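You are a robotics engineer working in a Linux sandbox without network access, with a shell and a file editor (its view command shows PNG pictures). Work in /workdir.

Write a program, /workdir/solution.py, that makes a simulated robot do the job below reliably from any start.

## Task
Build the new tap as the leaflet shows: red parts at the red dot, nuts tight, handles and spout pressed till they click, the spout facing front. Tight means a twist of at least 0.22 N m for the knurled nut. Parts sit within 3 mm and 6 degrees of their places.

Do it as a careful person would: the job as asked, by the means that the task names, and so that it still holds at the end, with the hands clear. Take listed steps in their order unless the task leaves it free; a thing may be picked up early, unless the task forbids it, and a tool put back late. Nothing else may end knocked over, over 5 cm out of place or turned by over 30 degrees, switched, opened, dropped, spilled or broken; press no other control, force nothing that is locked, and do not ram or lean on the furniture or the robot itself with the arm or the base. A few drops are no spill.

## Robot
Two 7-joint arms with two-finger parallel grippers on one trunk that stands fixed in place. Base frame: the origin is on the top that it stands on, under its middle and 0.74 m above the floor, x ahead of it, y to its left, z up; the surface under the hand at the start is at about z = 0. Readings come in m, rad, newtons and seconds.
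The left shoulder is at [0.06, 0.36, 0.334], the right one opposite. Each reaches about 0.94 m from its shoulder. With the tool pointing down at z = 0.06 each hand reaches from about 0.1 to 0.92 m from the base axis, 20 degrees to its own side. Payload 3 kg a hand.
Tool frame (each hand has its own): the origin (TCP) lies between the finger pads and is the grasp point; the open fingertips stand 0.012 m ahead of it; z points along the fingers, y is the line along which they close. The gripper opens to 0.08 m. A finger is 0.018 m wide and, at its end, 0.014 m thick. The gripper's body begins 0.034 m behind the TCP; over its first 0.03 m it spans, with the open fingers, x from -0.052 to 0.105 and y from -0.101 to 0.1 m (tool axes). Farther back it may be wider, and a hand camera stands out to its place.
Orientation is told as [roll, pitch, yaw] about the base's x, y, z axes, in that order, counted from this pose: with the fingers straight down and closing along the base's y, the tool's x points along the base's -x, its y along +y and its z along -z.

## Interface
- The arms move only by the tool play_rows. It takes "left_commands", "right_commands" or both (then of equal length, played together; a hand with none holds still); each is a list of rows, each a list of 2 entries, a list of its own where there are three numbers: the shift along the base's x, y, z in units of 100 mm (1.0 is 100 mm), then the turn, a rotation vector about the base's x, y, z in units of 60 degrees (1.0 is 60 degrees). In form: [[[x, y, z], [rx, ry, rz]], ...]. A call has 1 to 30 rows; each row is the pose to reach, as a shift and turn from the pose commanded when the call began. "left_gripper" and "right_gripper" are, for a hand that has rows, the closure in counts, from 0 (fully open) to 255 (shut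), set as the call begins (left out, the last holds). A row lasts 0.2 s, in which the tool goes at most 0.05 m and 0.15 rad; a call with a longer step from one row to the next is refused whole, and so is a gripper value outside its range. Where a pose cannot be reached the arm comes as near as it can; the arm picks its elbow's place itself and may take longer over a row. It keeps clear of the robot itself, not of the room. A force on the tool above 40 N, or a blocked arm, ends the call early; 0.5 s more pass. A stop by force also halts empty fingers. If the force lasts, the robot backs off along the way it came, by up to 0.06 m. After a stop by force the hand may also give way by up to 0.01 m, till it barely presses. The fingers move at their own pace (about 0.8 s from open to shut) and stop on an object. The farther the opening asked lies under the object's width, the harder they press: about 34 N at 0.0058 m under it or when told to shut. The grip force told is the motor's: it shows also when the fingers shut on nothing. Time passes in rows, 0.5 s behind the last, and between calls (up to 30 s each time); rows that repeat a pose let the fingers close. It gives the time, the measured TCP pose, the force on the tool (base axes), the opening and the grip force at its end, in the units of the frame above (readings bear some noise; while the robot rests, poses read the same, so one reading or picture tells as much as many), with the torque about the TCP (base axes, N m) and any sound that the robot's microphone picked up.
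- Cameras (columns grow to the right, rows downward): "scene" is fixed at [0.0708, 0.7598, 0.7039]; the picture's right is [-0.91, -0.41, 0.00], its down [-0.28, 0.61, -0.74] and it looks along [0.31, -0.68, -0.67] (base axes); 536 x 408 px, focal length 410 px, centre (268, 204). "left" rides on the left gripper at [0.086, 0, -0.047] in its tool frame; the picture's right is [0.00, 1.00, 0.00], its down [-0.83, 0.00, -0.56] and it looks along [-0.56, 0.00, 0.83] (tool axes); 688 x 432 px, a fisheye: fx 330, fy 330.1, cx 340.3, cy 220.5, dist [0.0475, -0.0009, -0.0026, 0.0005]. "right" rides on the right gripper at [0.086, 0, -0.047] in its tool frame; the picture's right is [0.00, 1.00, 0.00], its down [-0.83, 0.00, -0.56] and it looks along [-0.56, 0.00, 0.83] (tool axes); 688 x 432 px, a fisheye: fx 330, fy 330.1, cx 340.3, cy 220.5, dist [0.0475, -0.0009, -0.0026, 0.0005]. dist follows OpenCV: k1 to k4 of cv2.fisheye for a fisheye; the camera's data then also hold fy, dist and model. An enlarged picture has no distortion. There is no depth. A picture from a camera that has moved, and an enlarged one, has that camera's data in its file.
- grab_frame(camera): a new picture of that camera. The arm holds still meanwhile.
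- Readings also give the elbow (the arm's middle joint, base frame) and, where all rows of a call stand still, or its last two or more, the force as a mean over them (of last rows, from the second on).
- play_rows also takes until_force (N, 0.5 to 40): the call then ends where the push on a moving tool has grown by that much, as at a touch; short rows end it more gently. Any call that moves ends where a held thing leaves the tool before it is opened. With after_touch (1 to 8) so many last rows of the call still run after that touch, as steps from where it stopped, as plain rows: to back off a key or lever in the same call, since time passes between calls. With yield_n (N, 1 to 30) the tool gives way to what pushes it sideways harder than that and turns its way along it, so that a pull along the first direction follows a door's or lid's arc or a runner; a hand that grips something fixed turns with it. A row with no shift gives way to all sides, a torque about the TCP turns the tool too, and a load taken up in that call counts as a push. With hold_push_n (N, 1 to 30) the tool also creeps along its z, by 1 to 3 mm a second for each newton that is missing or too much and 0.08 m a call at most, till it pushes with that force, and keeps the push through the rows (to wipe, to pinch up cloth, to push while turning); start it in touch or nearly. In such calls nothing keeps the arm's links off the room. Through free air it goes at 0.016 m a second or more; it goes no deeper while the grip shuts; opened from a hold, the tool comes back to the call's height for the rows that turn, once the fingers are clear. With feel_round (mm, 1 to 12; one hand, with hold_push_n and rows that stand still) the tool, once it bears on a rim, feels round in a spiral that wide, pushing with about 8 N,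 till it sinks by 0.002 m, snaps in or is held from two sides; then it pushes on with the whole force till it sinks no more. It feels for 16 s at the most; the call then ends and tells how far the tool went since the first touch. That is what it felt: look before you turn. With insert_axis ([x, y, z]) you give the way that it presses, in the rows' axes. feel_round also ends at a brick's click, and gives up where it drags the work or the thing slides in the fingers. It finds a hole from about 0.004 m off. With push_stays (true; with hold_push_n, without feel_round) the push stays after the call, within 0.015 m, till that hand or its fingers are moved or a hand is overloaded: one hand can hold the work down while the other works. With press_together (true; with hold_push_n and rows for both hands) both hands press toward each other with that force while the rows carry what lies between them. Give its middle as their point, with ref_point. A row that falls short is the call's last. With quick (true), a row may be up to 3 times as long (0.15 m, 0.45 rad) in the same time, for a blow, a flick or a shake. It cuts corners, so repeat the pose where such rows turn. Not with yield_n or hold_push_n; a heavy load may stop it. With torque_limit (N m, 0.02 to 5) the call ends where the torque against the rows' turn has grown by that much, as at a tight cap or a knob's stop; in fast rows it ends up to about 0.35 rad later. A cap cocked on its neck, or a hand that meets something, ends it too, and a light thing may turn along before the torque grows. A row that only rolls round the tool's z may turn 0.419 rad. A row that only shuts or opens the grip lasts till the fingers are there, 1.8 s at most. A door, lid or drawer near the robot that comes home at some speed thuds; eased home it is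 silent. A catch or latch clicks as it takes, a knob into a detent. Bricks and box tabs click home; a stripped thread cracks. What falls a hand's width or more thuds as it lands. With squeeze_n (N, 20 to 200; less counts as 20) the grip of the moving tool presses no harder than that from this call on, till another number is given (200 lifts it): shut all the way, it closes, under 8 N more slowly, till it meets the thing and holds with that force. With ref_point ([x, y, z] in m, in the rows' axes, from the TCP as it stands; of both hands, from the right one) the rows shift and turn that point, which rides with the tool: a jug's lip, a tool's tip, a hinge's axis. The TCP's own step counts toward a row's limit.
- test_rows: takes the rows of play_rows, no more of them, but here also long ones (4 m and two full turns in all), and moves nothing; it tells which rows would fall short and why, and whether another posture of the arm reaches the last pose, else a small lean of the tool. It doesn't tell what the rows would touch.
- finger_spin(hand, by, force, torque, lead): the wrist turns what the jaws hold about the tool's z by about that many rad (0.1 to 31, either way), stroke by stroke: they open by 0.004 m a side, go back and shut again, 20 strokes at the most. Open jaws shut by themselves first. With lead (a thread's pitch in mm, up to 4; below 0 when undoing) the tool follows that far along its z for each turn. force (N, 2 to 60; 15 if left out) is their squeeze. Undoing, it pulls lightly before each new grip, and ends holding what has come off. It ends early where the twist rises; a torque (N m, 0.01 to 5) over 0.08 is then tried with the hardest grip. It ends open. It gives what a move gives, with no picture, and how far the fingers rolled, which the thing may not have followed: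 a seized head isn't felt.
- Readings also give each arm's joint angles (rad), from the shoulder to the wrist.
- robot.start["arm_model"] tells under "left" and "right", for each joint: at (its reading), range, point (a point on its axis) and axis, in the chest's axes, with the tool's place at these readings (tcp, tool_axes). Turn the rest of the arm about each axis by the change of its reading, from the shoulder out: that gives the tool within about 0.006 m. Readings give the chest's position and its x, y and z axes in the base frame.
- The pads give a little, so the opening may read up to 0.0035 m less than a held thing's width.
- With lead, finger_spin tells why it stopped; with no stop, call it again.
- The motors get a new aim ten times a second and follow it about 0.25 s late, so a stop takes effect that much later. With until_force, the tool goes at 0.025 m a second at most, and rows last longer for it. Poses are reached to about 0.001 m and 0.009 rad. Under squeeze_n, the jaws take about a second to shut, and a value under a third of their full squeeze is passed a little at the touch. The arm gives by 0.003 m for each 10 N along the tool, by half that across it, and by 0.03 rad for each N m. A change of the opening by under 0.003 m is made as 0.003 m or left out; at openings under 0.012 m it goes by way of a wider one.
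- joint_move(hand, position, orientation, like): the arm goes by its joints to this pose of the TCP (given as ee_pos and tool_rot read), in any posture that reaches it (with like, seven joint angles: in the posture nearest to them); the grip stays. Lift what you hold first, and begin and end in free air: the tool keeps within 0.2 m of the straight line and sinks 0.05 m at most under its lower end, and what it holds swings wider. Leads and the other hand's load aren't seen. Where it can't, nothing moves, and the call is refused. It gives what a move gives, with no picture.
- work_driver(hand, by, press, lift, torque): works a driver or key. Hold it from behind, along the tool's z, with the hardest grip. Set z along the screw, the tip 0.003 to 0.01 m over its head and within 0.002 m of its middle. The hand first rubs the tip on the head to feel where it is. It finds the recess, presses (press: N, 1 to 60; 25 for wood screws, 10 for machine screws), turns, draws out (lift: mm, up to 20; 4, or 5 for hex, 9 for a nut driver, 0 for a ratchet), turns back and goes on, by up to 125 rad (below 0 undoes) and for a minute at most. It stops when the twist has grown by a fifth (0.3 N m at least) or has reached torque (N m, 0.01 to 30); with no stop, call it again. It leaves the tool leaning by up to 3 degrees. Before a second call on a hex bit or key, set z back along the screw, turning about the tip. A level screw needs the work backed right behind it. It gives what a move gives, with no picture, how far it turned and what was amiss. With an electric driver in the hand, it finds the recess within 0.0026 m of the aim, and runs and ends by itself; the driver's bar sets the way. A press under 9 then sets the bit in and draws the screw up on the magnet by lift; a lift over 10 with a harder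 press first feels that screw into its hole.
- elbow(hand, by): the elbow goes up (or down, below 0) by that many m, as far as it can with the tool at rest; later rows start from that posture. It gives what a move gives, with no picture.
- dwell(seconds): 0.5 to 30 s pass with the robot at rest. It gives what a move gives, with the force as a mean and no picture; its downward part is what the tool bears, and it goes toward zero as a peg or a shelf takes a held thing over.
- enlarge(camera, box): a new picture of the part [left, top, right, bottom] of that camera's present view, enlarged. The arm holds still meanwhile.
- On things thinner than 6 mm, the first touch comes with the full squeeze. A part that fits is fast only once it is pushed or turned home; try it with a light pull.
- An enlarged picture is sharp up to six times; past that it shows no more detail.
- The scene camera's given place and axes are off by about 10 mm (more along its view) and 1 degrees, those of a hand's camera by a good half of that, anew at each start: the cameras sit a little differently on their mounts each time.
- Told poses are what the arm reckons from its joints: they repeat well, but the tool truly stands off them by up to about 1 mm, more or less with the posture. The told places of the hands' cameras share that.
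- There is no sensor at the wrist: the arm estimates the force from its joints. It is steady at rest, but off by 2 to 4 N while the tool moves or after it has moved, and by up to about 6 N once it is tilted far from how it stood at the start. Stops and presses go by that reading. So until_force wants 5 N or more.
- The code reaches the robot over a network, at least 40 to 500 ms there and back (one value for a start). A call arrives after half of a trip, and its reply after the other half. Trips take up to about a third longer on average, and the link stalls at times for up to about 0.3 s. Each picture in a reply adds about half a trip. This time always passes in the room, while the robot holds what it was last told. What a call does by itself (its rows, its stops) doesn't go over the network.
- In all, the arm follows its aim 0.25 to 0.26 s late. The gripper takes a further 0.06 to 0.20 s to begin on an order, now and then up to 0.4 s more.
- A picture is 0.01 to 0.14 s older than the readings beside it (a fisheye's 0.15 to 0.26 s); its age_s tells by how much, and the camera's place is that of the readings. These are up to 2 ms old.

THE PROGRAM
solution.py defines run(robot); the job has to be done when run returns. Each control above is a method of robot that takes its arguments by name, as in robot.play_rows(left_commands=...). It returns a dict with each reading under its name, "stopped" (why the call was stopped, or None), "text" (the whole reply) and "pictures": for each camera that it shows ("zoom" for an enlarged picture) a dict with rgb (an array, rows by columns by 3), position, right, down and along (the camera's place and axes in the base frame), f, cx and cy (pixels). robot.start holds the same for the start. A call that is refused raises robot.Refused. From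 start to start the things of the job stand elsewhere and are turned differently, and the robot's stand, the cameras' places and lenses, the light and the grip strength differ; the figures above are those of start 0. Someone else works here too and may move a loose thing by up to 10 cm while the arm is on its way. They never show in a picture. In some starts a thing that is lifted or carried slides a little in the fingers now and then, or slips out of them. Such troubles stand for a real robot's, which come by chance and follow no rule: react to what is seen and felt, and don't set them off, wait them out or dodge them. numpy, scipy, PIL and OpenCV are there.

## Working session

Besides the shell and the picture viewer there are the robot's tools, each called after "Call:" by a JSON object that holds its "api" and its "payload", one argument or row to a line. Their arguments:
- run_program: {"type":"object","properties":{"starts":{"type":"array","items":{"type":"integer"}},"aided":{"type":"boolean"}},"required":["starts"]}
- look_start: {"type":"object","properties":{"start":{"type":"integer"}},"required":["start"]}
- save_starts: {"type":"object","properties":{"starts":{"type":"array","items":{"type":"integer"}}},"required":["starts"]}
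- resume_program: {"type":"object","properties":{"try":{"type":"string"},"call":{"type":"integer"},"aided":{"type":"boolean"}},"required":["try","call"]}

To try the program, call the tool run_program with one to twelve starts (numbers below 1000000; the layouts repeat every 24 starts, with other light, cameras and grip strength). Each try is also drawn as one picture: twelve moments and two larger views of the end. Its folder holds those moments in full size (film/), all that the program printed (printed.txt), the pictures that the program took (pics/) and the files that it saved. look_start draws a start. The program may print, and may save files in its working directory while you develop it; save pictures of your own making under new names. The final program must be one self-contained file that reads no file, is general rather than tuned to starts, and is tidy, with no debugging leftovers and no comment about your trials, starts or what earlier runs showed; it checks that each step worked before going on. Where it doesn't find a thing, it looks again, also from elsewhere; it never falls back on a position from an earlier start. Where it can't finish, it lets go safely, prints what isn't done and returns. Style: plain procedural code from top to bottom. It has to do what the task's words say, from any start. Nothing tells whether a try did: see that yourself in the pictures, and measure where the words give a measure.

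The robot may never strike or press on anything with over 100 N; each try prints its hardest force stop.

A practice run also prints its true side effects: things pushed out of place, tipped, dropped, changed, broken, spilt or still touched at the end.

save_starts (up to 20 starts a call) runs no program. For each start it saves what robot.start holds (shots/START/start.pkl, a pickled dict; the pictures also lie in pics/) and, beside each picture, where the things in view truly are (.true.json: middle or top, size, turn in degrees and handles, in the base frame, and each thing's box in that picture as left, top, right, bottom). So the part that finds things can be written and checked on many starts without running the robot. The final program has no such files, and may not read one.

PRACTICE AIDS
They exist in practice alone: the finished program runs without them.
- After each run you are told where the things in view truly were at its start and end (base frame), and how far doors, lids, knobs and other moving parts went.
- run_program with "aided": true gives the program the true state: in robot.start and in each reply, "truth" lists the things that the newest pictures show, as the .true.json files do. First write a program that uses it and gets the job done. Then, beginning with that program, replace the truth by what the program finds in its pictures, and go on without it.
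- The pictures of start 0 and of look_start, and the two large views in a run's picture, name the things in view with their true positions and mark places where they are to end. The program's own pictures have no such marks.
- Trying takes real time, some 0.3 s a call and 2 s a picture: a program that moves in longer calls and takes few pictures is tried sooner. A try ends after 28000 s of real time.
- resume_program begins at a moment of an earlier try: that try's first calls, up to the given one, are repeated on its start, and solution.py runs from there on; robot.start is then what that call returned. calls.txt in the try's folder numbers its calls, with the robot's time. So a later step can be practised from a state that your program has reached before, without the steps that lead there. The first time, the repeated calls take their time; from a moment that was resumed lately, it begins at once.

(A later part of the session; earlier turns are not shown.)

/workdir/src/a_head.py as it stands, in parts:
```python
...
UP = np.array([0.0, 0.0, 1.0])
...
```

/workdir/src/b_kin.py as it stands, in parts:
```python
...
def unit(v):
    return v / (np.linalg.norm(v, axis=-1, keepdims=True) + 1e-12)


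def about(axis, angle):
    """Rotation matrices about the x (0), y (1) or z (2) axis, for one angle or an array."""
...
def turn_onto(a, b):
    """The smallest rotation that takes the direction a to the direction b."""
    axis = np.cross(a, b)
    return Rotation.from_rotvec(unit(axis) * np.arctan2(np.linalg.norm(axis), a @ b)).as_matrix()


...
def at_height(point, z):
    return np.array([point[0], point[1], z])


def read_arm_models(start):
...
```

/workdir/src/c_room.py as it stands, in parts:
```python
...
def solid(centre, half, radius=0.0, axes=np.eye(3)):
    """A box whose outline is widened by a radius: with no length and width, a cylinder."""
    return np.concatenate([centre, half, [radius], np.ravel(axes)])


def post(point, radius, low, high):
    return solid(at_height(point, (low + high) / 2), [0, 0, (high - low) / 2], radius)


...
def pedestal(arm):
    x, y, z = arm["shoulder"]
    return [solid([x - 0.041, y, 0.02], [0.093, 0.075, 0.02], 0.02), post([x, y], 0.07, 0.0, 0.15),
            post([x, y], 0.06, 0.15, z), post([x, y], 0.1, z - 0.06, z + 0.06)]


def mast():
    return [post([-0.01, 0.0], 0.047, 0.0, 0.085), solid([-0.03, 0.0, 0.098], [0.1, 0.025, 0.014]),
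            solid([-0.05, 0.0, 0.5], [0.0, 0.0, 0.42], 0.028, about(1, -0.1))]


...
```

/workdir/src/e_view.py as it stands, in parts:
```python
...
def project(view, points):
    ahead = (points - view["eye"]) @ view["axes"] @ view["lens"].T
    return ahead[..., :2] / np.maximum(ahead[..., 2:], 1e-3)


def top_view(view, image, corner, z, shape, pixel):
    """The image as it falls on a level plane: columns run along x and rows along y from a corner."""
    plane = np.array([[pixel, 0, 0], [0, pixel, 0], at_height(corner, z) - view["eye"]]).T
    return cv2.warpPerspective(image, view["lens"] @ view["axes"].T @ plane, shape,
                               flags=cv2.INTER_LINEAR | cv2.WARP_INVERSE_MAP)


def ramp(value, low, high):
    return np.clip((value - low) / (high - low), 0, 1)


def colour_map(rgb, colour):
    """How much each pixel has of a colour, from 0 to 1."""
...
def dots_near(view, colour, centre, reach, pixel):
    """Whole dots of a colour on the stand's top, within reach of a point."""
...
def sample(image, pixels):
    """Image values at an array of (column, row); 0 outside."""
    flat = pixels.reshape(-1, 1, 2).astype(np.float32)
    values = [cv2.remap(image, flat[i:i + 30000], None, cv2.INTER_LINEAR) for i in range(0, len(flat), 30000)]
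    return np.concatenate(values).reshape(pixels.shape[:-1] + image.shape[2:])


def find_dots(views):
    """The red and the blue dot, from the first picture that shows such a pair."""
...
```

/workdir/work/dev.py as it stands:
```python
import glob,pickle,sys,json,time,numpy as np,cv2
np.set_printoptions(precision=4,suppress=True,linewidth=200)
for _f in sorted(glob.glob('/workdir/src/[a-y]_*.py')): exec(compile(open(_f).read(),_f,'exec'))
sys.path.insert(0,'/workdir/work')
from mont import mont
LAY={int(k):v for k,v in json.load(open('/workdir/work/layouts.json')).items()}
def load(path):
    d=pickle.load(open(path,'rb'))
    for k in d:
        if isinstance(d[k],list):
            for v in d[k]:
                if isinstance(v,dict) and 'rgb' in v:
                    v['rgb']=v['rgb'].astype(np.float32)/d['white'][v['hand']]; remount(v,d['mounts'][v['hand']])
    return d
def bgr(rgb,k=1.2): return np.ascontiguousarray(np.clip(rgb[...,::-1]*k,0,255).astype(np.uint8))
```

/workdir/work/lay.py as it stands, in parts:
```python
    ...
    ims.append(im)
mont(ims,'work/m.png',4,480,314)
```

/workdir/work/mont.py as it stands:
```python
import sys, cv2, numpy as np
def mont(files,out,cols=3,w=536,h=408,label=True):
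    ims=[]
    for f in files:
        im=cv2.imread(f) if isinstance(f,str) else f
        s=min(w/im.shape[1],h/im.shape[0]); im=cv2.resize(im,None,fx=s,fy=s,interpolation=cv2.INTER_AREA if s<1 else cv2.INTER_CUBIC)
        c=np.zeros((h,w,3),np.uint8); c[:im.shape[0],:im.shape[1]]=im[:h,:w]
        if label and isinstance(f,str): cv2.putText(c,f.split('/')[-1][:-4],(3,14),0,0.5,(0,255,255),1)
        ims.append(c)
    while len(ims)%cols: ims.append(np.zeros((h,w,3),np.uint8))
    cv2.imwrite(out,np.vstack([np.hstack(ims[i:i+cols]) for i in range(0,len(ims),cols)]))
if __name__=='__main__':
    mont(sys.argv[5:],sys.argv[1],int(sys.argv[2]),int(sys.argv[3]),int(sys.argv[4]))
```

```bash
cd /workdir && cat > /tmp/t.py <<'E'
exec(open('/workdir/work/dev.py').read())
ims=[]
for s in (41,26,30,34,40,44,25,43):
    d=load(f'runs/017_start{s}/data.pkl')
    dots=find_dots(d['survey'])
    if s in (26,30,44,43):
      for h in ('left',):
        vs=[v for v in d['survey']+d['cal'] if v['hand']==h]
        print(s,h,' | '.join(' '.join('%d:%.1f,%.1f'%(i,*((f-dots[i])[:2]*1000)) for i,c in enumerate(('red','blue')) for f in dots_near(v,c,dots[i],0.04,0.0002)) for v in vs))
    best=np.full((950,1700),9.0); out=np.zeros((950,1700,3),np.float32)
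    for v in d['survey']:
        t=top_view(v,v['rgb'],np.array([-0.1,-0.85]),0,(950,1700),0.001).transpose(1,0,2)
        X,Y=np.mgrid[:950,:1700]*0.001+np.array([-0.1,-0.85])[:,None,None]
        dist=np.abs(Y-v['eye'][1])+9*(t.sum(2)==0); m=dist<best; out[m]=t[m]; best[m]=dist[m]
    im=bgr(out[::-1,::-1])
    for x in np.arange(0,0.85,0.1): cv2.line(im,(0,int(850-x*1000)),(1700,int(850-x*1000)),(0,255,0),1)
    for y in np.arange(-0.8,0.85,0.1): cv2.line(im,(int(850-y*1000),0),(int(850-y*1000),950),(0,255,0),1)
    cv2.putText(im,str(s),(10,60),0,2,(0,255,255),3); ims.append(im)
mont(ims,'work/m.png',2,900,503)
E
python3 /tmp/t.py
```

```text
26 left 0:0.0,0.0 1:-0.0,-0.0 |  | 0:0.6,-0.7 1:0.5,-0.8 | 0:0.5,-0.3 1:0.3,0.2 | 0:0.5,-0.5 1:0.7,0.3 | 0:0.2,-0.9 1:0.2,-0.0 | 0:-0.1,-1.1 1:-0.1,-0.4 | 0:1.3,-1.4 1:1.1,-0.9 | 0:0.2,-0.6 1:0.1,-0.3 | 0:0.3,1.5 1:0.2,1.3 | 0:0.8,-0.7 1:0.7,-0.5
30 left 0:0.0,0.0 1:-0.0,-0.0 |  | 0:1.0,0.4 | 0:0.7,0.1 1:0.7,0.3 | 0:0.6,0.5 1:0.7,0.5 | 0:0.6,-0.2 1:0.4,0.1 | 0:2.3,0.6 1:2.3,1.2 | 0:0.5,-0.3 1:0.5,-0.4 | 0:-0.2,0.7 1:-0.2,1.0 | 0:0.7,0.2 1:0.7,0.1
44 left 0:0.0,0.0 1:0.0,-0.0 |  | 0:-0.1,0.4 1:-0.0,0.6 | 0:-0.1,0.1 1:-0.2,-0.4 | 0:-0.0,0.6 1:0.4,0.1 | 0:0.5,-0.1 1:0.6,-0.2 | 0:0.4,-0.9 1:0.2,-0.4 | 0:0.4,-0.1 1:0.2,-0.4 | 0:0.1,1.1 1:0.1,0.2 | 0:0.8,1.1 1:0.9,1.1 | 0:-0.2,1.5 1:-0.2,0.7
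43 left 0:0.0,0.0 1:-0.0,0.0 | 0:-0.4,0.9 | 0:1.0,-0.4 1:1.0,-0.4 | 0:0.3,0.3 1:0.1,0.3 | 0:1.1,0.3 1:0.8,-0.0 | 0:0.9,0.0 1:0.7,-0.3 | 0:0.4,-0.6 1:0.3,-0.7 | 0:0.7,0.1 1:0.8,-0.3 | 0:0.3,0.6 1:0.2,0.4 | 0:1.5,0.6 1:1.5,0.1
```

View /workdir/work/m.png

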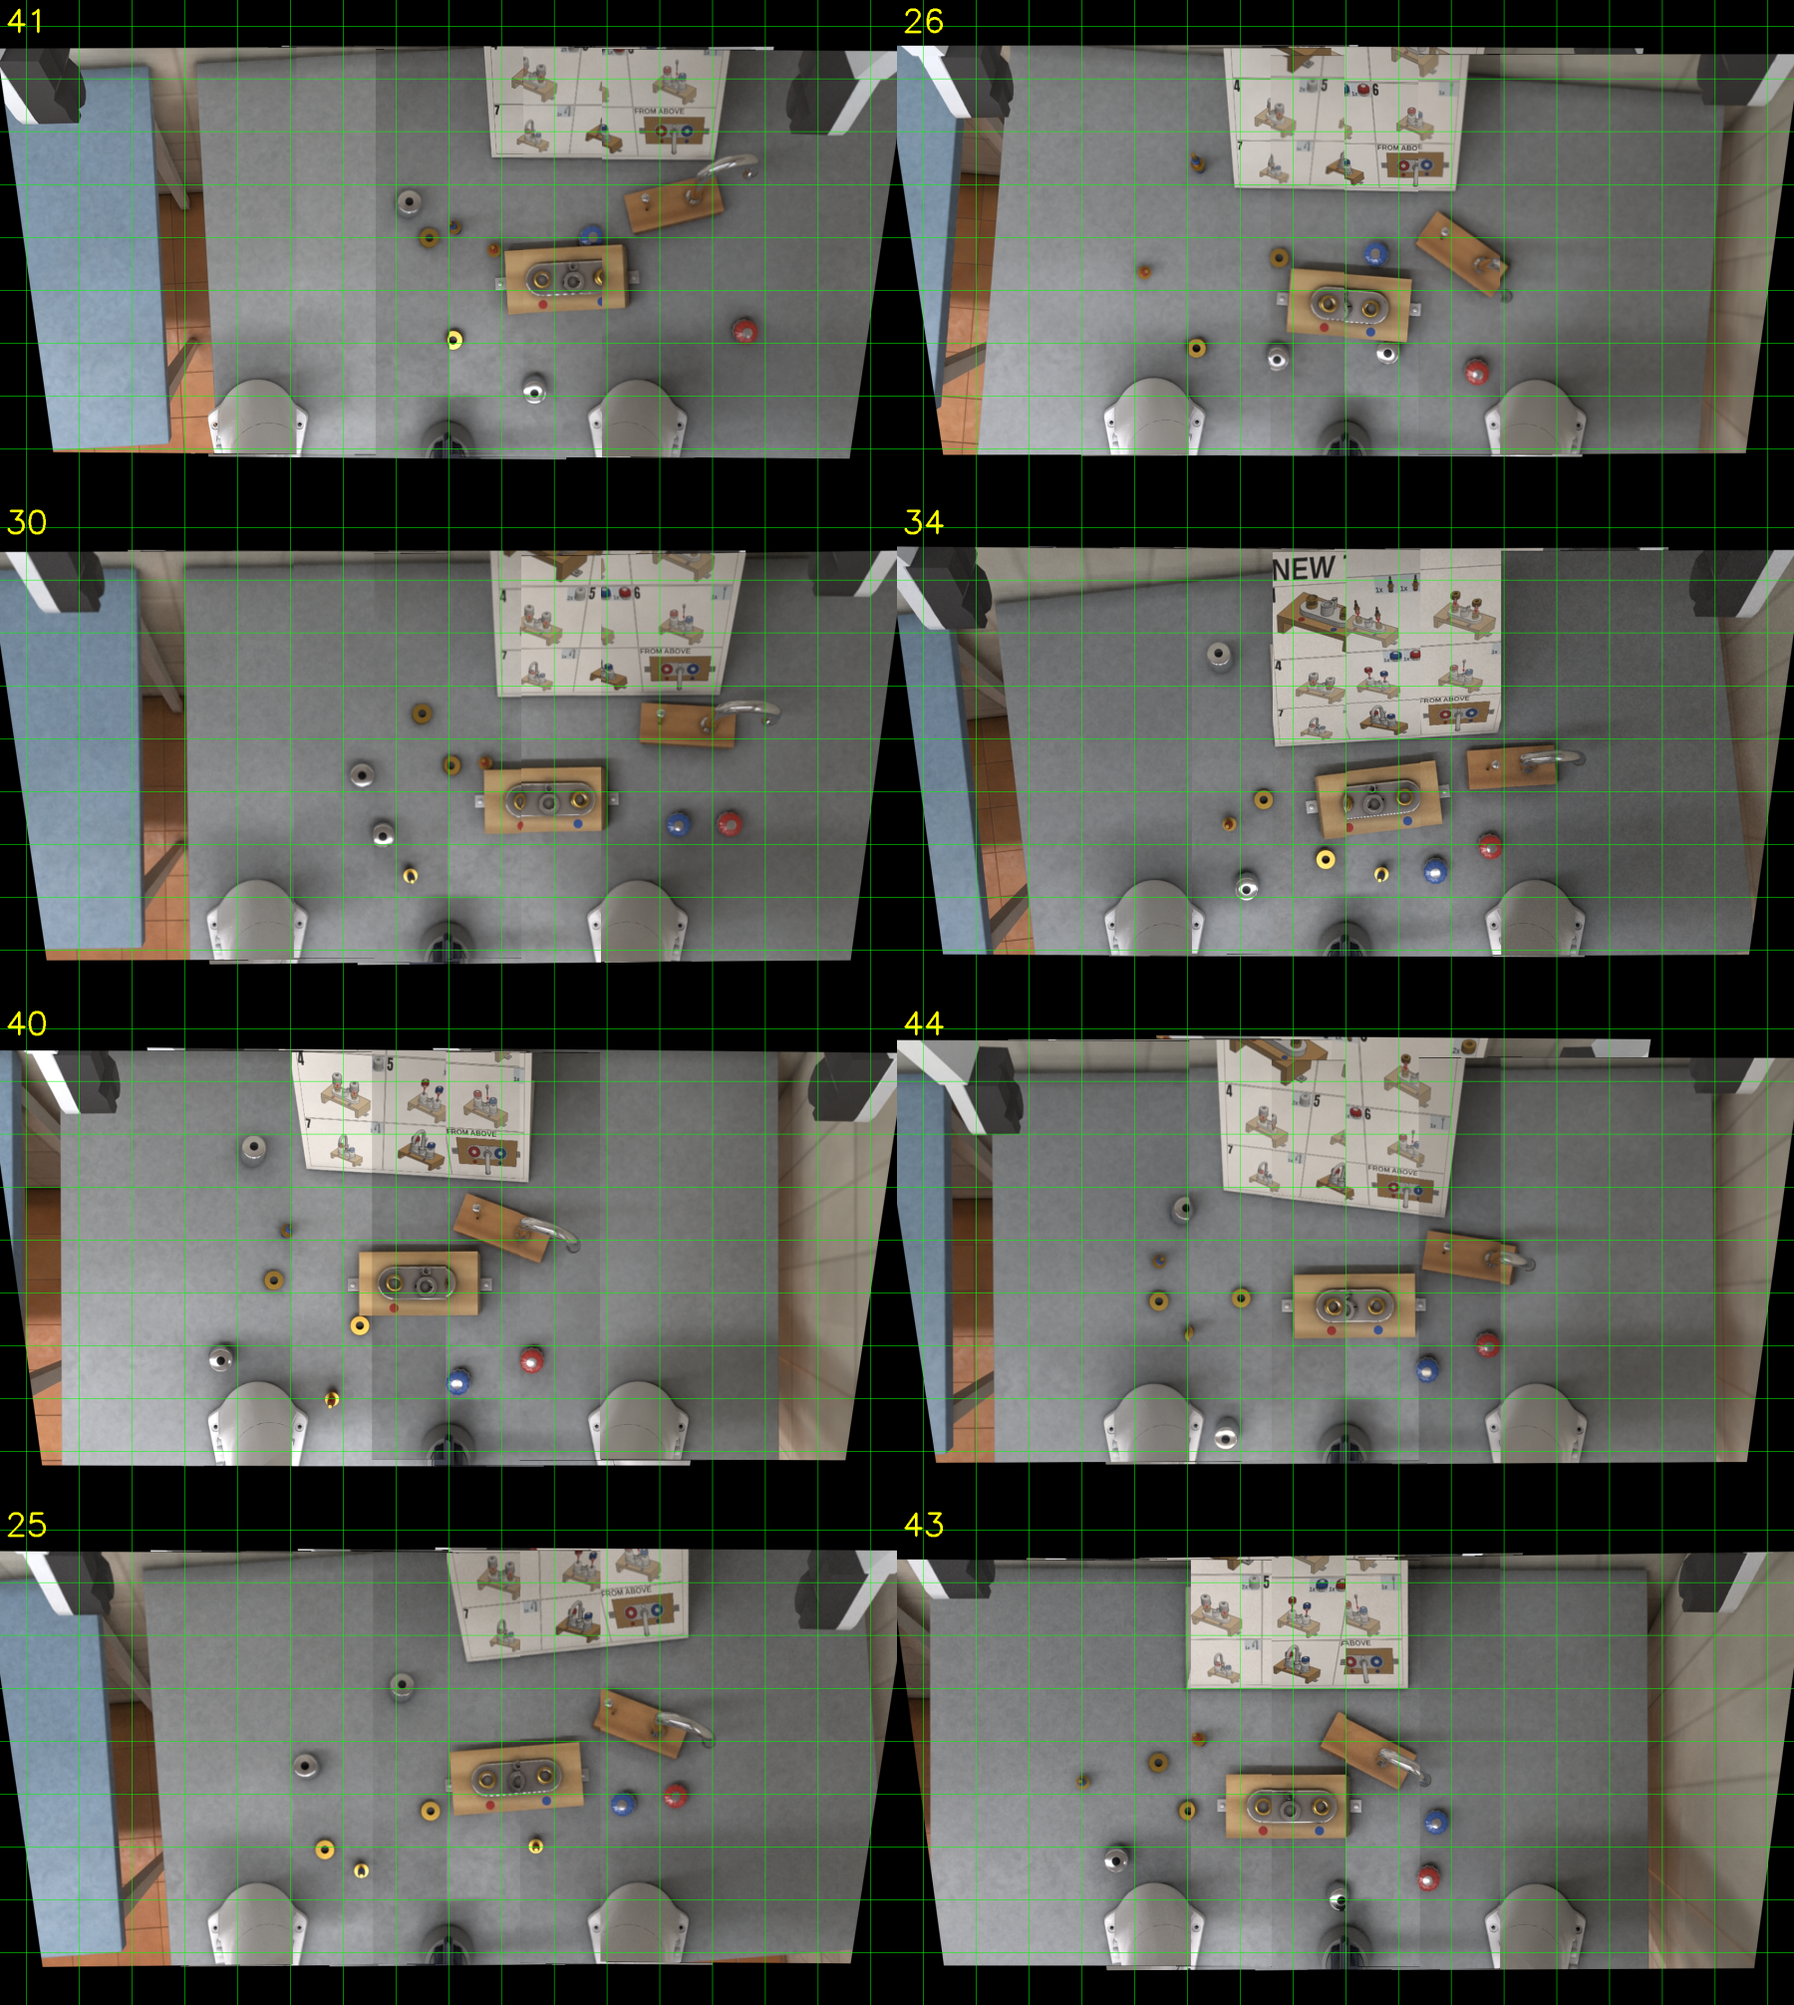

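```bash
cd /workdir && cat > src/f_shapes.py <<'E'


# ---------------------------------------------------------------------------------------------
# The things of the job: their measures, and the room as solids
# ---------------------------------------------------------------------------------------------

# Round parts, in mm from the foot. profile: (height, radius) of the outline. marks: circles that
# show as edges. paint: circles of a known colour. grip: height at which the pads take the part.
SHAPES = {
    "valve": {"profile": [(0, 8.8), (21, 8.8), (21, 12.5), (24, 12.5), (24, 6.5), (34, 6.5), (34, 7),
                          (41.5, 7), (41.5, 4), (60, 4)],
              "marks": [(6, 8.8), (34, 7), (41.5, 4)],
              "paint": [(3, 8.8, "own"), (37, 7, "own"), (41.5, 5.7, "own"), (11, 8.8, "brass"),
                        (24, 10, "brass"), (29, 6.5, "brass"), (52, 4, "brass")],
              "grip": 39, "width": 13.5, "seat": 64},
    "nut": {"profile": [(0, 18), (14, 18), (15, 17)],
            "marks": [(15, 7.7)],
            "paint": [(15, 10, "brass"), (15, 15, "brass"), (7, 18, "brass"), (0, 16, "brass")],
            "grip": 19.5, "width": 35, "seat": 82.5},
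    "shroud": {"profile": [(0, 23), (2, 22.5), (30, 22), (33.5, 21), (35.5, 19), (36, 17)],
               "marks": [(36, 7.6)],
               "paint": [(36, 11, "plain"), (36, 15, "plain")],
               "grip": 33, "width": 43.7, "seat": 64},
    "handle": {"profile": [(0, 21), (24, 21), (27.5, 19.5), (30, 16), (30, 9), (31, 9)],
               "marks": [(31, 9)],
               "paint": [(30, 13, "own"), (28, 18, "own"), (17, 21, "own"), (31, 4, "plain")],
               "grip": 22, "width": 42, "seat": 109},
    "rod": {"profile": [(0, 2), (64, 2), (64, 7), (78, 7), (80, 5)],
            "marks": [], "paint": [], "grip": 76, "width": 13, "seat": 60},
}
ROUND_PARTS = [("valve", "red"), ("valve", "blue"), ("nut", None), ("nut", None),
               ("shroud", None), ("shroud", None), ("handle", "red"), ("handle", "blue")]
# Places on the tap body, as (toward the red dot, away from the dots) from between the dots.
SOCKETS = {"red": (0.0508, 0.042), "blue": (-0.0508, 0.042), "rod": (0.0, 0.062), "spout": (0.0, 0.036)}
BLOCK_HALF = np.array([0.085, 0.035, 0.014])
ROD_HOLE, SPOUT_HOLE, HOLE_FLOOR = -0.05, 0.035, 0.006
ARCH_RADIUS, ARCH_BEGIN, TUBE_RADIUS = 0.0415, 0.104, 0.008
LEAFLET_WIDTH, LEAFLET_SLOPE, LEAFLET_FACE = 0.42, 1.05, 0.306


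def measure(thing, name):
    return SHAPES[thing["kind"]][name] / 1000


def profile(thing):
    return np.array(SHAPES[thing["kind"]]["profile"]) / 1000


def tap_axes(dots):
    across = unit(dots[0] - dots[1])
    return np.array([across, np.cross(across, UP), UP]).T


def on_tap(dots, across, behind, z):
    return at_height(dots.mean(0), 0.0) + tap_axes(dots) @ [across, behind, z]


def spout_line(count=14):
    """The middle line of the spout in its own frame: up from the spigot's end, bending toward x."""
    bend = np.linspace(0, np.pi, count)
    arch = np.stack([ARCH_RADIUS * (1 - np.cos(bend)), 0 * bend, ARCH_BEGIN + ARCH_RADIUS * np.sin(bend)], 1)
    riser = np.linspace([0, 0, 0.005], [0, 0, ARCH_BEGIN], count)[:-1]
    return np.concatenate([riser, arch, np.linspace(arch[-1], arch[-1] - [0, 0, 0.026], 4)[1:]])


def thing_solids(thing):
    foot, axes = thing["foot"], thing["axes"]
    if thing["kind"] == "spout":
        knees = [[0, 0, 0], [0, 0, 0.12], [0.025, 0, 0.146], [0.058, 0, 0.146], [0.083, 0, 0.12], [0.083, 0, 0.074]]
        return [solid(foot + axes @ (a + b) / 2, [0, 0, np.linalg.norm(b - a) / 2 + 0.002], 0.01,
                      axes @ turn_onto(UP, unit(b - a))) for a, b in zip(np.array(knees), np.array(knees[1:]))]
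    heights, radii = profile(thing).T
    radius = max(radii.max(), 0.008)
    return [solid(foot + axes[:, 2] * heights[-1] / 2, [0, 0, heights[-1] / 2], radius, axes)]


def stand_solids(dots):
    axes = tap_axes(dots)
    return ([solid(on_tap(dots, 0, 0.042, 0.025), [0.115, 0.055, 0.025], 0, axes),
             solid(on_tap(dots, 0, 0.042, 0.003), [0.138, 0.012, 0.003], 0, axes),
             solid(on_tap(dots, 0, 0.042, 0.057), [0.052, 0.0, 0.007], 0.027, axes)]
            + [post(on_tap(dots, *SOCKETS[name], 0), radius, 0.06, 0.088)
               for name, radius in (("red", 0.0132), ("blue", 0.0132), ("spout", 0.016), ("rod", 0.0062))])


def furniture(w):
    """The stand with the tap body, the parts block and the leaflet, as far as they are known."""
    solids = stand_solids(w["dots"])
    if w["block"] is not None:
        solids.append(solid(w["block"]["foot"] + BLOCK_HALF[2] * UP, BLOCK_HALF, 0, w["block"]["axes"]))
    if w["leaflet"] is not None:
        foot, axes = w["leaflet"]["foot"], w["leaflet"]["axes"]
        face = axes @ about(1, -LEAFLET_SLOPE)
        solids.append(solid(foot + face @ [LEAFLET_FACE / 2, 0, -0.025],
                            [LEAFLET_FACE / 2, LEAFLET_WIDTH / 2 + 0.008, 0.03], 0, face))
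        solids.append(solid(foot + axes @ [0.155, 0, 0.1], [0.04, LEAFLET_WIDTH / 2 + 0.008, 0.1], 0, axes))
    return solids


def room(w, without=()):
    """Everything to keep clear of. Until the table is surveyed, that is all space low over it."""
    table = solid([0.3, 0, -0.5], [2, 2, 0.5])
    if not w["surveyed"]:
        return [solid([0.3, 0, 0], [2, 2, 0.17]), solid([0.8, 0, 0], [0.32, 2, 0.27]),
                solid([1.0, 0, 0], [0.35, 2, 1.5])]
    axes = tap_axes(w["dots"])
    walls = [solid(on_tap(w["dots"], 0, 0.99, 0), [2, 0.5, 2], 0, axes),
             solid(on_tap(w["dots"], -1.19, 0, 0), [0.5, 2, 2], 0, axes)]
    things = [t for t in w["things"] if t["state"] in ("loose", "fitted") and not any(t is s for s in without)]
    return [table] + walls + furniture(w) + [s for t in things for s in thing_solids(t)]


def on_table(w, points, margin=0.0):
    local = (points - w["dots"].mean(0)) @ tap_axes(w["dots"])
    return (np.abs(local[..., 0]) < 0.675 - margin) & (local[..., 1] < 0.48 - margin) & (points[..., 0] > margin - 0.1)
E
cat > src/g_see.py <<'E'


# ---------------------------------------------------------------------------------------------
# Finding things: known outlines and colours are laid over the pictures
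# ---------------------------------------------------------------------------------------------

MAP_CORNER, MAP_PIXEL, MAP_SHAPE = np.array([-0.1, -0.95]), 0.003, (300, 634)


def map_points():
    columns, rows = np.meshgrid(np.arange(MAP_SHAPE[0]), np.arange(MAP_SHAPE[1]))
    return np.dstack([MAP_CORNER[0] + columns * MAP_PIXEL, MAP_CORNER[1] + rows * MAP_PIXEL, 0.0 * rows])


def finger_solids(view):
    p, R = view["tool"]
    pad = view["opening"] / 2
    return [solid(p + R @ [0, side * (pad + out), z], half, 0, R) for side in (-1, 1)
            for out, z, half in ((0.007, 0.003, [0.0105, 0.009, 0.0105]), (0.015, -0.021, [0.0115, 0.013, 0.016]))]


def mask_out(view, solids):
    """Marks where the fingers and these solids cover the picture."""
    free = np.ones(view["rgb"].shape[:2], np.uint8)
    angles = (np.arange(16) + 0.5) * np.pi / 8
    around = np.stack([np.cos(angles), np.sin(angles), 0 * angles], 1)
    for s in solids + finger_solids(view):
        rim = np.sign(around) * s[3:6] + around * s[6]
        corners = s[:3] + np.concatenate([rim + z * s[5] * UP for z in (-1, -0.3, 0.3, 1)]) @ s[7:].reshape(3, 3).T
        corners = corners[(corners - view["eye"]) @ view["axes"][:, 2] > 0.03]
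        if len(corners) > 2:
            cv2.fillConvexPoly(free, cv2.convexHull(project(view, corners).astype(np.int32)), 0)
    view["free"] = cv2.erode(free, np.ones((3, 3), np.uint8)).astype(np.float32)
    return view


def layer(view, name):
    """A colour map of the picture, made once."""
    if name not in view:
        if name == "plain":
            view[name] = 1 - np.max([layer(view, colour) for colour in ("red", "blue", "brass")], 0)
        else:
            view[name] = colour_map(view["rgb"], name)
    return view[name]


def edge_field(view, blur):
    """Edges as vectors at twice their angle, of about unit length on any clear edge."""
    blur = round(max(blur, 1.0) * 2) / 2
    if ("edges", blur) not in view:
        smooth = cv2.GaussianBlur(np.log(view["rgb"] + 25), (0, 0), blur)
        grey = smooth.mean(2, keepdims=True)
        smooth = grey + 2 * (smooth - grey)
        gx, gy = (cv2.Sobel(smooth, cv2.CV_32F, *d) * blur / 8 for d in ((1, 0), (0, 1)))
        xx, xy, yy = (gx * gx).mean(2), (gx * gy).mean(2), (gy * gy).mean(2)
        strength = np.sqrt(xx + yy) + 1e-6
        nearby = cv2.dilate(strength, np.ones((int(1.5 * blur) * 2 + 1,) * 2, np.uint8))
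        view["edges", blur] = np.dstack([xx - yy, 2 * xy]) / (strength * (nearby + 0.025))[..., None]
    return view["edges", blur]


def mosaic(views, images, z):
    """The mean of the images over the table, where they fall on a level plane."""
    total, weight = 0.0, 0.0
    for view, image in zip(views, images):
        total += top_view(view, cv2.blur(image * view["free"], (3, 3)), MAP_CORNER, z, MAP_SHAPE, MAP_PIXEL)
        weight += top_view(view, view["free"], MAP_CORNER, z, MAP_SHAPE, MAP_PIXEL)
    return total / np.maximum(weight, 1.0)


def segment(a, b, spacing=0.003):
    """Points along a straight edge, each with its direction."""
    a, b = np.asarray(a, float), np.asarray(b, float)
    count = max(int(np.linalg.norm(b - a) / spacing), 1)
    points = a + np.outer((np.arange(count) + 0.5) / count, b - a)
    return np.hstack([points, np.tile(unit(b - a), (count, 1))])


def circle(height, radius, spacing=0.0015):
    angles = np.linspace(0, 2 * np.pi, int(2 * np.pi * radius / spacing) + 4, endpoint=False)
    c, s = np.cos(angles), np.sin(angles)
    return np.stack([radius * c, radius * s, 0 * c + height, -s, c, 0 * c], 1)


def round_looks(thing, eye):
    """Edges and painted points of a round part in its own frame, as seen from an eye there."""
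    shape, outline = SHAPES[thing["kind"]], profile(thing)

    def unhidden(edges, directions):
        steps = np.outer(directions, np.geomspace(0.0005, 0.08, 30)).ravel()
        ray = edges[:, None, :3] + unit(eye - edges[:, :3])[:, None] * steps[:, None]
        inside = np.hypot(ray[..., 0], ray[..., 1]) < np.interp(ray[..., 2], *outline.T, left=0, right=0) - 0.00005
        return edges[~inside.any(1)]

    rims = [circle(z, r) for z, r in outline]
    distance = np.hypot(*eye[:2])
    for (z0, r0), (z1, r1) in zip(outline, outline[1:]):
        if z1 - z0 > 0.005 and distance > 1.5 * r0:
            for side in (-1, 1):
                x, y, _ = about(2, side * np.arccos(r0 / distance)) @ at_height(eye, 0) / distance
                rims.append(segment([r0 * x, r0 * y, z0], [r1 * x, r1 * y, z1],
                                    0.0015 / max(distance / np.linalg.norm(eye), 0.1)))
    edges = [unhidden(np.concatenate(rims), [-1, 1])]
    edges += [unhidden(circle(z / 1000, r / 1000, 0.001), [1]) for z, r in shape["marks"]]
    paint = [(unhidden(circle(z / 1000, r / 1000, 0.004), [1])[:, :3], thing["colour"] if c == "own" else c)
             for z, r, c in shape["paint"]]
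    return np.concatenate(edges), paint


def spout_looks(eye):
    line = spout_line(30)[7:]
    along = unit(np.gradient(line, axis=0))
    aside = unit(np.cross(along, eye - line)) * TUBE_RADIUS
    return np.concatenate([np.hstack([line + side * aside, along]) for side in (-1, 1)]), []


def block_looks():
    x, y, z = BLOCK_HALF * [1, 1, 2]
    corners = np.array([[x, y, z], [-x, y, z], [-x, -y, z], [x, -y, z]])
    edges = [segment(a, b) for a, b in zip(corners, np.roll(corners, 1, 0))]
    return np.concatenate(edges + [circle(z, 0.003, 0.001) + [ROD_HOLE, 0, 0, 0, 0, 0]]), []


def looks(thing, view):
    eye = (view["eye"] - thing["foot"]) @ thing["axes"]
    if thing["kind"] == "block":
        return block_looks()
    return spout_looks(eye) if thing["kind"] == "spout" else round_looks(thing, eye)


def likeness(view, thing, feet, axes, blur):
    """How well the picture shows the thing at each of these poses, and how much of it is in view."""
    edges, paint = looks(thing, view)
    turned = np.swapaxes(axes, -1, -2)
    points = feet[:, None] + edges[:, :3] @ turned
    pixels = project(view, points)
    tangent = unit(project(view, points + 0.001 * edges[:, 3:] @ turned) - pixels)
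    field = sample(edge_field(view, blur * view["lens"][0, 0] / np.linalg.norm(thing["foot"] - view["eye"])), pixels)
    free = sample(view["free"], pixels)
    agree = field[..., 0] * (tangent[..., 1] ** 2 - tangent[..., 0] ** 2) - 2 * field[..., 1] * tangent.prod(-1)
    score = (agree * free).sum(1) / (free.sum(1) + 0.1 * len(edges))
    for colour in {colour for _, colour in paint}:
        pixels = project(view, feet[:, None] + np.concatenate([p for p, c in paint if c == colour]) @ turned)
        if pixels.size:
            shown = sample(view["free"], pixels)
            share = ((sample(layer(view, colour), pixels) * shown).sum(1) + 0.5) / (shown.sum(1) + 1)
            score *= ramp(share, 0.05, 0.7)
    return score, free.mean(1)


def fit(views, thing, ranges, steps, blur, frame=np.eye(3), pivot=None):
    """The thing at the best pose of a grid of shifts (3) and turns (3) in a frame, with its score."""
    lines = [np.arange(-round(r / s), round(r / s) + 1) * s if r else [0.0] for r, s in zip(ranges, steps)]
    grid = np.stack(np.meshgrid(*lines, indexing="ij"), -1).reshape(-1, 6)
    pivot = thing["foot"] if pivot is None else pivot
    turns = Rotation.from_rotvec(grid[:, 3:] @ frame.T).as_matrix()
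    feet, axes = pivot + turns @ (thing["foot"] - pivot) + grid[:, :3] @ frame.T, turns @ thing["axes"]
    total, weight = np.zeros(len(grid)), np.zeros(len(grid))
    for view in views:
        pixel = project(view, thing["foot"]) / view["rgb"].shape[1::-1]
        if (np.abs(pixel - 0.5) < 0.9).all():
            score, shown = likeness(view, thing, feet, axes, blur)
            total, weight = total + score * shown, weight + shown
    scores = total / np.maximum(weight, 0.6)
    best = scores.argmax()
    return dict(thing, foot=feet[best], axes=axes[best], score=scores[best])


def fit_on_table(views, thing, reach, turn=0.0):
    """Shifts a thing over the table, and turns it if asked, in ever finer steps."""
    lever = 0.08 if thing["kind"] in ("block", "spout", "rod") else 0.03
    for step in (0.002, 0.0006, 0.0002):
        thing = fit(views, thing, [reach, reach, 0, 0, 0, turn], [step] * 3 + [step / lever] * 3, 0.7 * step,
                    pivot=middle(thing))
        reach, turn = step * 1.2, turn and step * 1.2 / lever
    return thing


def middle(thing):
    height = {"block": 0.014, "spout": 0.08}.get(thing["kind"]) or profile(thing)[-1, 0] / 2
    return thing["foot"] + thing["axes"][:, 2] * height


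def best_rectangle(image, half, angles, allowed):
    """Centre, turn and contrast of the rectangle that stands out most in a map of the table."""
    offsets = np.arange(-80, 81) * MAP_PIXEL
    x, y = np.meshgrid(offsets, offsets)
    best = (None, 0.0, 0.0)
    for angle in angles:
        c, s = np.cos(angle), np.sin(angle)
        beyond = np.maximum(np.abs(c * x + s * y) - half[0], np.abs(c * y - s * x) - half[1])
        inside, border = beyond < 0, (beyond >= 0) & (beyond < 0.015)
        contrast = cv2.filter2D(image, -1, inside / inside.sum() - border / border.sum()) * allowed
        if contrast.max() > best[2]:
            best = (map_points().reshape(-1, 3)[contrast.argmax()], angle, contrast.max())
    return best


def find_leaflet(w, views):
    """The lower edge of the leaflet: the strip of pale, warm paper that lies nearest."""
    paper = []
    for view in views:
        rgb = cv2.blur(mask_out(view, stand_solids(w["dots"]))["rgb"], (5, 5))
        warmth = (rgb[..., 0] - rgb[..., 2]) / (rgb.sum(2) + 15)
        pale = ramp(warmth, 0.005, 0.015) * ramp(warmth, 0.12, 0.08) * ramp(rgb.mean(2), 70, 100)
        paper.append(cv2.morphologyEx(pale, cv2.MORPH_CLOSE, np.ones((9, 9), np.uint8)))
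    local = (map_points() - w["dots"].mean(0)) @ tap_axes(w["dots"])
    allowed = (local[..., 1] > 0.13) & (local[..., 1] < 0.37) & (np.abs(local[..., 0]) < 0.45)
    away = tap_axes(w["dots"])[:, 1]
    centre, angle, contrast = best_rectangle(mosaic(views, paper, 0.0), (0.02, LEAFLET_WIDTH / 2),
                                             np.arctan2(away[1], away[0]) + np.linspace(-0.35, 0.35, 29), allowed)
    if contrast < 0.1:
        return None
    return {"foot": centre - about(2, angle) @ [0.02, 0, 0], "axes": about(2, angle)}


def find_block(w, views):
    """The parts block; its x axis points from the rod's hole to the spout's."""
    for view in views:
        mask_out(view, stand_solids(w["dots"]))
    wood = mosaic(views, [layer(view, "brass") for view in views], 2 * BLOCK_HALF[2])
    centre, angle, contrast = best_rectangle(wood, BLOCK_HALF, np.arange(0, np.pi, 0.07),
                                             on_table(w, map_points(), 0.06))
    if contrast < 0.45:
        return None
    block = fit_on_table(views, {"kind": "block", "foot": centre, "axes": about(2, angle)}, 0.01, 0.075)
    both = [dict(block, axes=block["axes"] @ about(2, turn)) for turn in (0, np.pi)]
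    return max(both, key=lambda b: fit_on_table(views, spout_in(b), 0.004)["score"])


def spout_in(block):
    """The spout as it rests in the block, sagging toward its nozzle."""
    return {"kind": "spout", "colour": None, "foot": block["foot"] + block["axes"] @ [SPOUT_HOLE, 0, HOLE_FLOOR],
            "axes": block["axes"] @ about(1, 0.07)}


def busy_spots(w, views, centre, reach):
    """Places on the open table where the pictures show more than the table."""
    busy = [np.linalg.norm(edge_field(view, 0.0014 * view["lens"][0, 0] / view["eye"][2]), axis=2) for view in views]
    images = [ramp(b, 0.35, 0.7) + 0.3 * (1 - layer(view, "plain")) for view, b in zip(views, busy)]
    level = cv2.GaussianBlur(mosaic(views, images, 0.02), (0, 0), 0.012 / MAP_PIXEL)
    points = map_points()
    peaks = (level == cv2.dilate(level, np.ones((9, 9), np.uint8))) & (level > 0.06) & on_table(w, points, 0.01)
    peaks &= np.linalg.norm(points - at_height(centre, 0), axis=2) < reach
    return points[peaks][np.argsort(-level[peaks])][:30]
E
cat > /tmp/t.py <<'E'
exec(open('/workdir/work/dev.py').read())
import pickle
A=read_arm_models(pickle.load(open('shots/3/start.pkl','rb')))
NM={'red valve':('valve','red'),'blue valve':('valve','blue'),'knurled nut':('nut',None),'chrome shroud':('shroud',None),'red tap handle':('handle','red'),'blue tap handle':('handle','blue')}
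for s in (41,26,30,34,40,44,25,43):
    t0=time.time()
    d=load(f'runs/017_start{s}/data.pkl'); V=d['survey']; T=LAY[s%24]
    w={'dots':find_dots(V),'block':None,'leaflet':None}
    w['leaflet']=find_leaflet(w,V); w['block']=find_block(w,V)
    L=[t for t in T if t['name']=='leaflet'][0]; B=[t for t in T if t['name']=='parts block'][0]
    yaw=lambda a:np.degrees(np.arctan2(a[1,0],a[0,0]))
    print(s,'leaf',np.round((w['leaflet']['foot']+0.0965*w['leaflet']['axes'][:,0]-L['centre'])[:2]*1000),round(yaw(w['leaflet']['axes'])-90-L['yaw'],1),'block',np.round((w['block']['foot']-B['centre'])[:2]*1000,1),round(yaw(w['block']['axes'])-B['yaw'],1),round(w['block']['score'],2),round(time.time()-t0,1))
    for v in V: mask_out(v,furniture(w)+thing_solids(spout_in(w['block']))+pedestal(A['left'])+pedestal(A['right'])+mast())
    sp=busy_spots(w,V,np.zeros(3),2)
    out=[]
    for p in sp:
        r=[fit_on_table(V,{'kind':k,'colour':c,'foot':p,'axes':np.eye(3)},0.022) for k,c in NM.values()]
        r.sort(key=lambda t:-t['score']); b=r[0]
        tt=[t for t in T if t['name'] in NM and np.hypot(*(b['foot']-t['centre'])[:2])<0.02]
        if tt: out.append('%s%s %.2f/%.2f e%.1f'%(b['kind'],'' if NM[tt[0]['name']]==(b['kind'],b['colour']) else '!WRONG',b['score'],r[1]['score'],1000*np.hypot(*(b['foot']-tt[0]['centre'])[:2])))
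        else: out.append('(%s %.2f)'%(b['kind'][0],b['score']))
    print('   ','; '.join(out),round(time.time()-t0,1))
E
python3 /tmp/t.py
```

```text
41 leaf [-4. -1.] -1.1 block [-1.8  0.2] -0.0 0.47 2.7
    nut 0.59/0.19 e0.6; handle 0.55/0.21 e3.7; nut 0.62/0.13 e0.4; valve 0.48/0.15 e0.3; valve 0.33/0.14 e0.3; handle 0.50/0.13 e0.8; shroud 0.39/0.00 e0.6; shroud 0.41/0.00 e1.4; (s 0.17); (s 0.22); (s 0.14); (s 0.17); (s 0.23); (s 0.23); (s 0.13); (s 0.07); (s 0.08); (s 0.18); (s 0.14); (s 0.03) 20.3
26 leaf [0. 1.] -0.8 block [-0.2 -1. ] -0.4 0.43 2.2
    handle 0.55/0.16 e0.4; handle 0.46/0.19 e1.2; nut 0.59/0.15 e0.8; nut 0.55/0.17 e2.3; valve 0.32/0.11 e2.3; valve 0.40/0.16 e2.2; shroud 0.41/0.00 e0.9; shroud 0.34/0.00 e1.6; (s 0.19); (s 0.16); (s 0.20); (s 0.05); (s 0.13); (s 0.14); (s 0.17); (s 0.11); (s 0.09); (n 0.06); (s 0.04) 19.9
30 leaf [1. 0.] -0.2 block [-0.8  0. ] -0.2 0.5 2.0
    nut 0.59/0.20 e1.6; nut 0.64/0.16 e1.0; handle 0.55/0.16 e1.4; handle 0.53/0.15 e1.1; valve 0.15/0.11 e1.5; valve 0.41/0.14 e1.1; shroud 0.34/0.00 e0.8; shroud 0.38/0.00 e0.9; (s 0.22); (s 0.17); (s 0.20); (s 0.15); (s 0.15); (s 0.14); (s 0.07); (s 0.03); (s 0.17); (s 0.16) 19.1
34 leaf [0. 3.] 0.7 block [0.8 0.2] -0.5 0.57 2.1
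    handle 0.52/0.14 e0.2; handle 0.55/0.17 e0.4; nut 0.68/0.13 e0.8; nut 0.66/0.12 e1.4; valve 0.33/0.11 e0.3; valve 0.52/0.15 e1.0; shroud 0.35/0.00 e1.6; shroud 0.47/0.01 e0.7; (s 0.19); (s 0.29); (s 0.28); (s 0.20); (s 0.21); (s 0.19); (s 0.18); (s 0.11); (s 0.06); (s 0.18); (s 0.08); (s 0.05); (s 0.05); (s 0.11); (s 0.12) 29.8
40 leaf [0. 1.] -0.1 block [-0.2  0. ] 0.3 0.53 2.6
    handle 0.58/0.12 e0.3; handle 0.51/0.16 e0.4; nut 0.69/0.18 e0.6; valve 0.43/0.12 e0.3; nut 0.68/0.10 e0.8; valve 0.40/0.14 e0.6; shroud 0.40/0.00 e1.3; (s 0.25); shroud 0.51/0.00 e0.6; (s 0.18); (s 0.22); (s 0.28); (s 0.21); (s 0.13); (s 0.20); (s 0.14); (s 0.22) 22.5
44 leaf [-0. -1.] 0.2 block [-1.4 -0.2] -0.2 0.51 2.3
    nut 0.52/0.16 e1.0; handle 0.48/0.14 e1.3; handle 0.49/0.15 e2.5; nut 0.59/0.14 e0.6; valve 0.24/0.14 e0.7; valve 0.23/0.17 e2.2; shroud 0.31/0.00 e1.6; shroud 0.36/0.00 e1.3; (s 0.25); (s 0.19); (s 0.24); (s 0.28); (s 0.16); (s 0.23); (s 0.18); (s 0.16); (s 0.06); (s 0.08); (s 0.19); (s 0.06) 26.0
25 leaf [ 1. -2.] -0.3 block [-0.8  0.4] -0.4 0.47 2.6
    handle 0.60/0.16 e0.4; nut 0.65/0.13 e0.4; nut 0.65/0.13 e1.0; handle 0.57/0.15 e0.4; valve 0.30/0.13 e1.6; valve 0.33/0.17 e0.4; shroud 0.44/0.00 e1.3; shroud 0.47/0.00 e0.6; (s 0.23); (n 0.11); (s 0.24); (s 0.22); (s 0.22); (s 0.18); (s 0.18); (n 0.08); (s 0.14); (s 0.16); (s 0.06); (s 0.07); (s 0.09); (s 0.16); (s 0.16) 27.7
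43 leaf [1. 4.] 0.0 block [-1.  -0.4] -0.5 0.5 2.2
    handle 0.50/0.13 e0.4; nut 0.65/0.19 e0.2; nut 0.64/0.13 e0.4; handle 0.48/0.13 e1.3; valve 0.47/0.15 e0.4; valve 0.41/0.14 e2.3; shroud 0.38/0.00 e1.0; shroud 0.33/0.00 e0.6; (s 0.23); (s 0.17); (s 0.27); (s 0.26); (s 0.20); (s 0.21); (s 0.20); (s 0.15); (s 0.11); (s 0.15); (s 0.09); (s 0.08) 27.3
```

```bash
cd /workdir && cat >> work/dev.py <<'E'
A=read_arm_models(pickle.load(open('/workdir/shots/3/start.pkl','rb')))
NM={'red valve':('valve','red'),'blue valve':('valve','blue'),'knurled nut':('nut',None),'chrome shroud':('shroud',None),'red tap handle':('handle','red'),'blue tap handle':('handle','blue')}
def draw(im,v,t,col=(0,255,0),k=1,o=(0,0),r=0):
    e,_=looks(t,v)
    for u in (project(v,t['foot']+e[:,:3]@t['axes'].T)-o+0.5)*k-0.5: cv2.circle(im,(int(u[0]*8),int(u[1]*8)),r*8+4,col,-1,cv2.LINE_AA,3)
def crop(v,t,reach=0.04,size=400,over=True):
    c=middle(t); u=project(v,c); h=reach*v['lens'][0,0]/((c-v['eye'])@v['axes'][:,2]); k=size/(2*h); o=u-h
    im=cv2.warpAffine(bgr(v['rgb']),np.array([[k,0,k*(0.5-o[0])-0.5],[0,k,k*(0.5-o[1])-0.5]]),(size,size),flags=cv2.INTER_CUBIC)
    if over: draw(im,v,t,k=k,o=o)
    return im
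E
cat > /tmp/t.py <<'E'
exec(open('/workdir/work/dev.py').read())
d=load(f'runs/017_start34/data.pkl'); V=d['survey']
w={'dots':find_dots(V),'block':None,'leaflet':None}
w['leaflet']=find_leaflet(w,V); w['block']=find_block(w,V)
for v in V: mask_out(v,furniture(w)+thing_solids(spout_in(w['block']))+pedestal(A['left'])+pedestal(A['right'])+mast())
sp=busy_spots(w,V,np.zeros(3),2)
R=[fit_on_table(V,{'kind':'shroud','colour':None,'foot':p,'axes':np.eye(3)},0.022) for p in sp]
ims=[]
for v in V:
    im=bgr(v['rgb']); im[...,0]=np.where(v['free']>0,im[...,0],255)
    for t in R:
        draw(im,v,t); u=project(v,t['foot']).astype(int); cv2.putText(im,'%.2f'%t['score'],(u[0]+20,u[1]),0,0.5,(0,255,255),1)
    ims.append(im)
mont(ims,'work/m.png',3,640,640)
E
python3 /tmp/t.py
```

```text
(no output)
```

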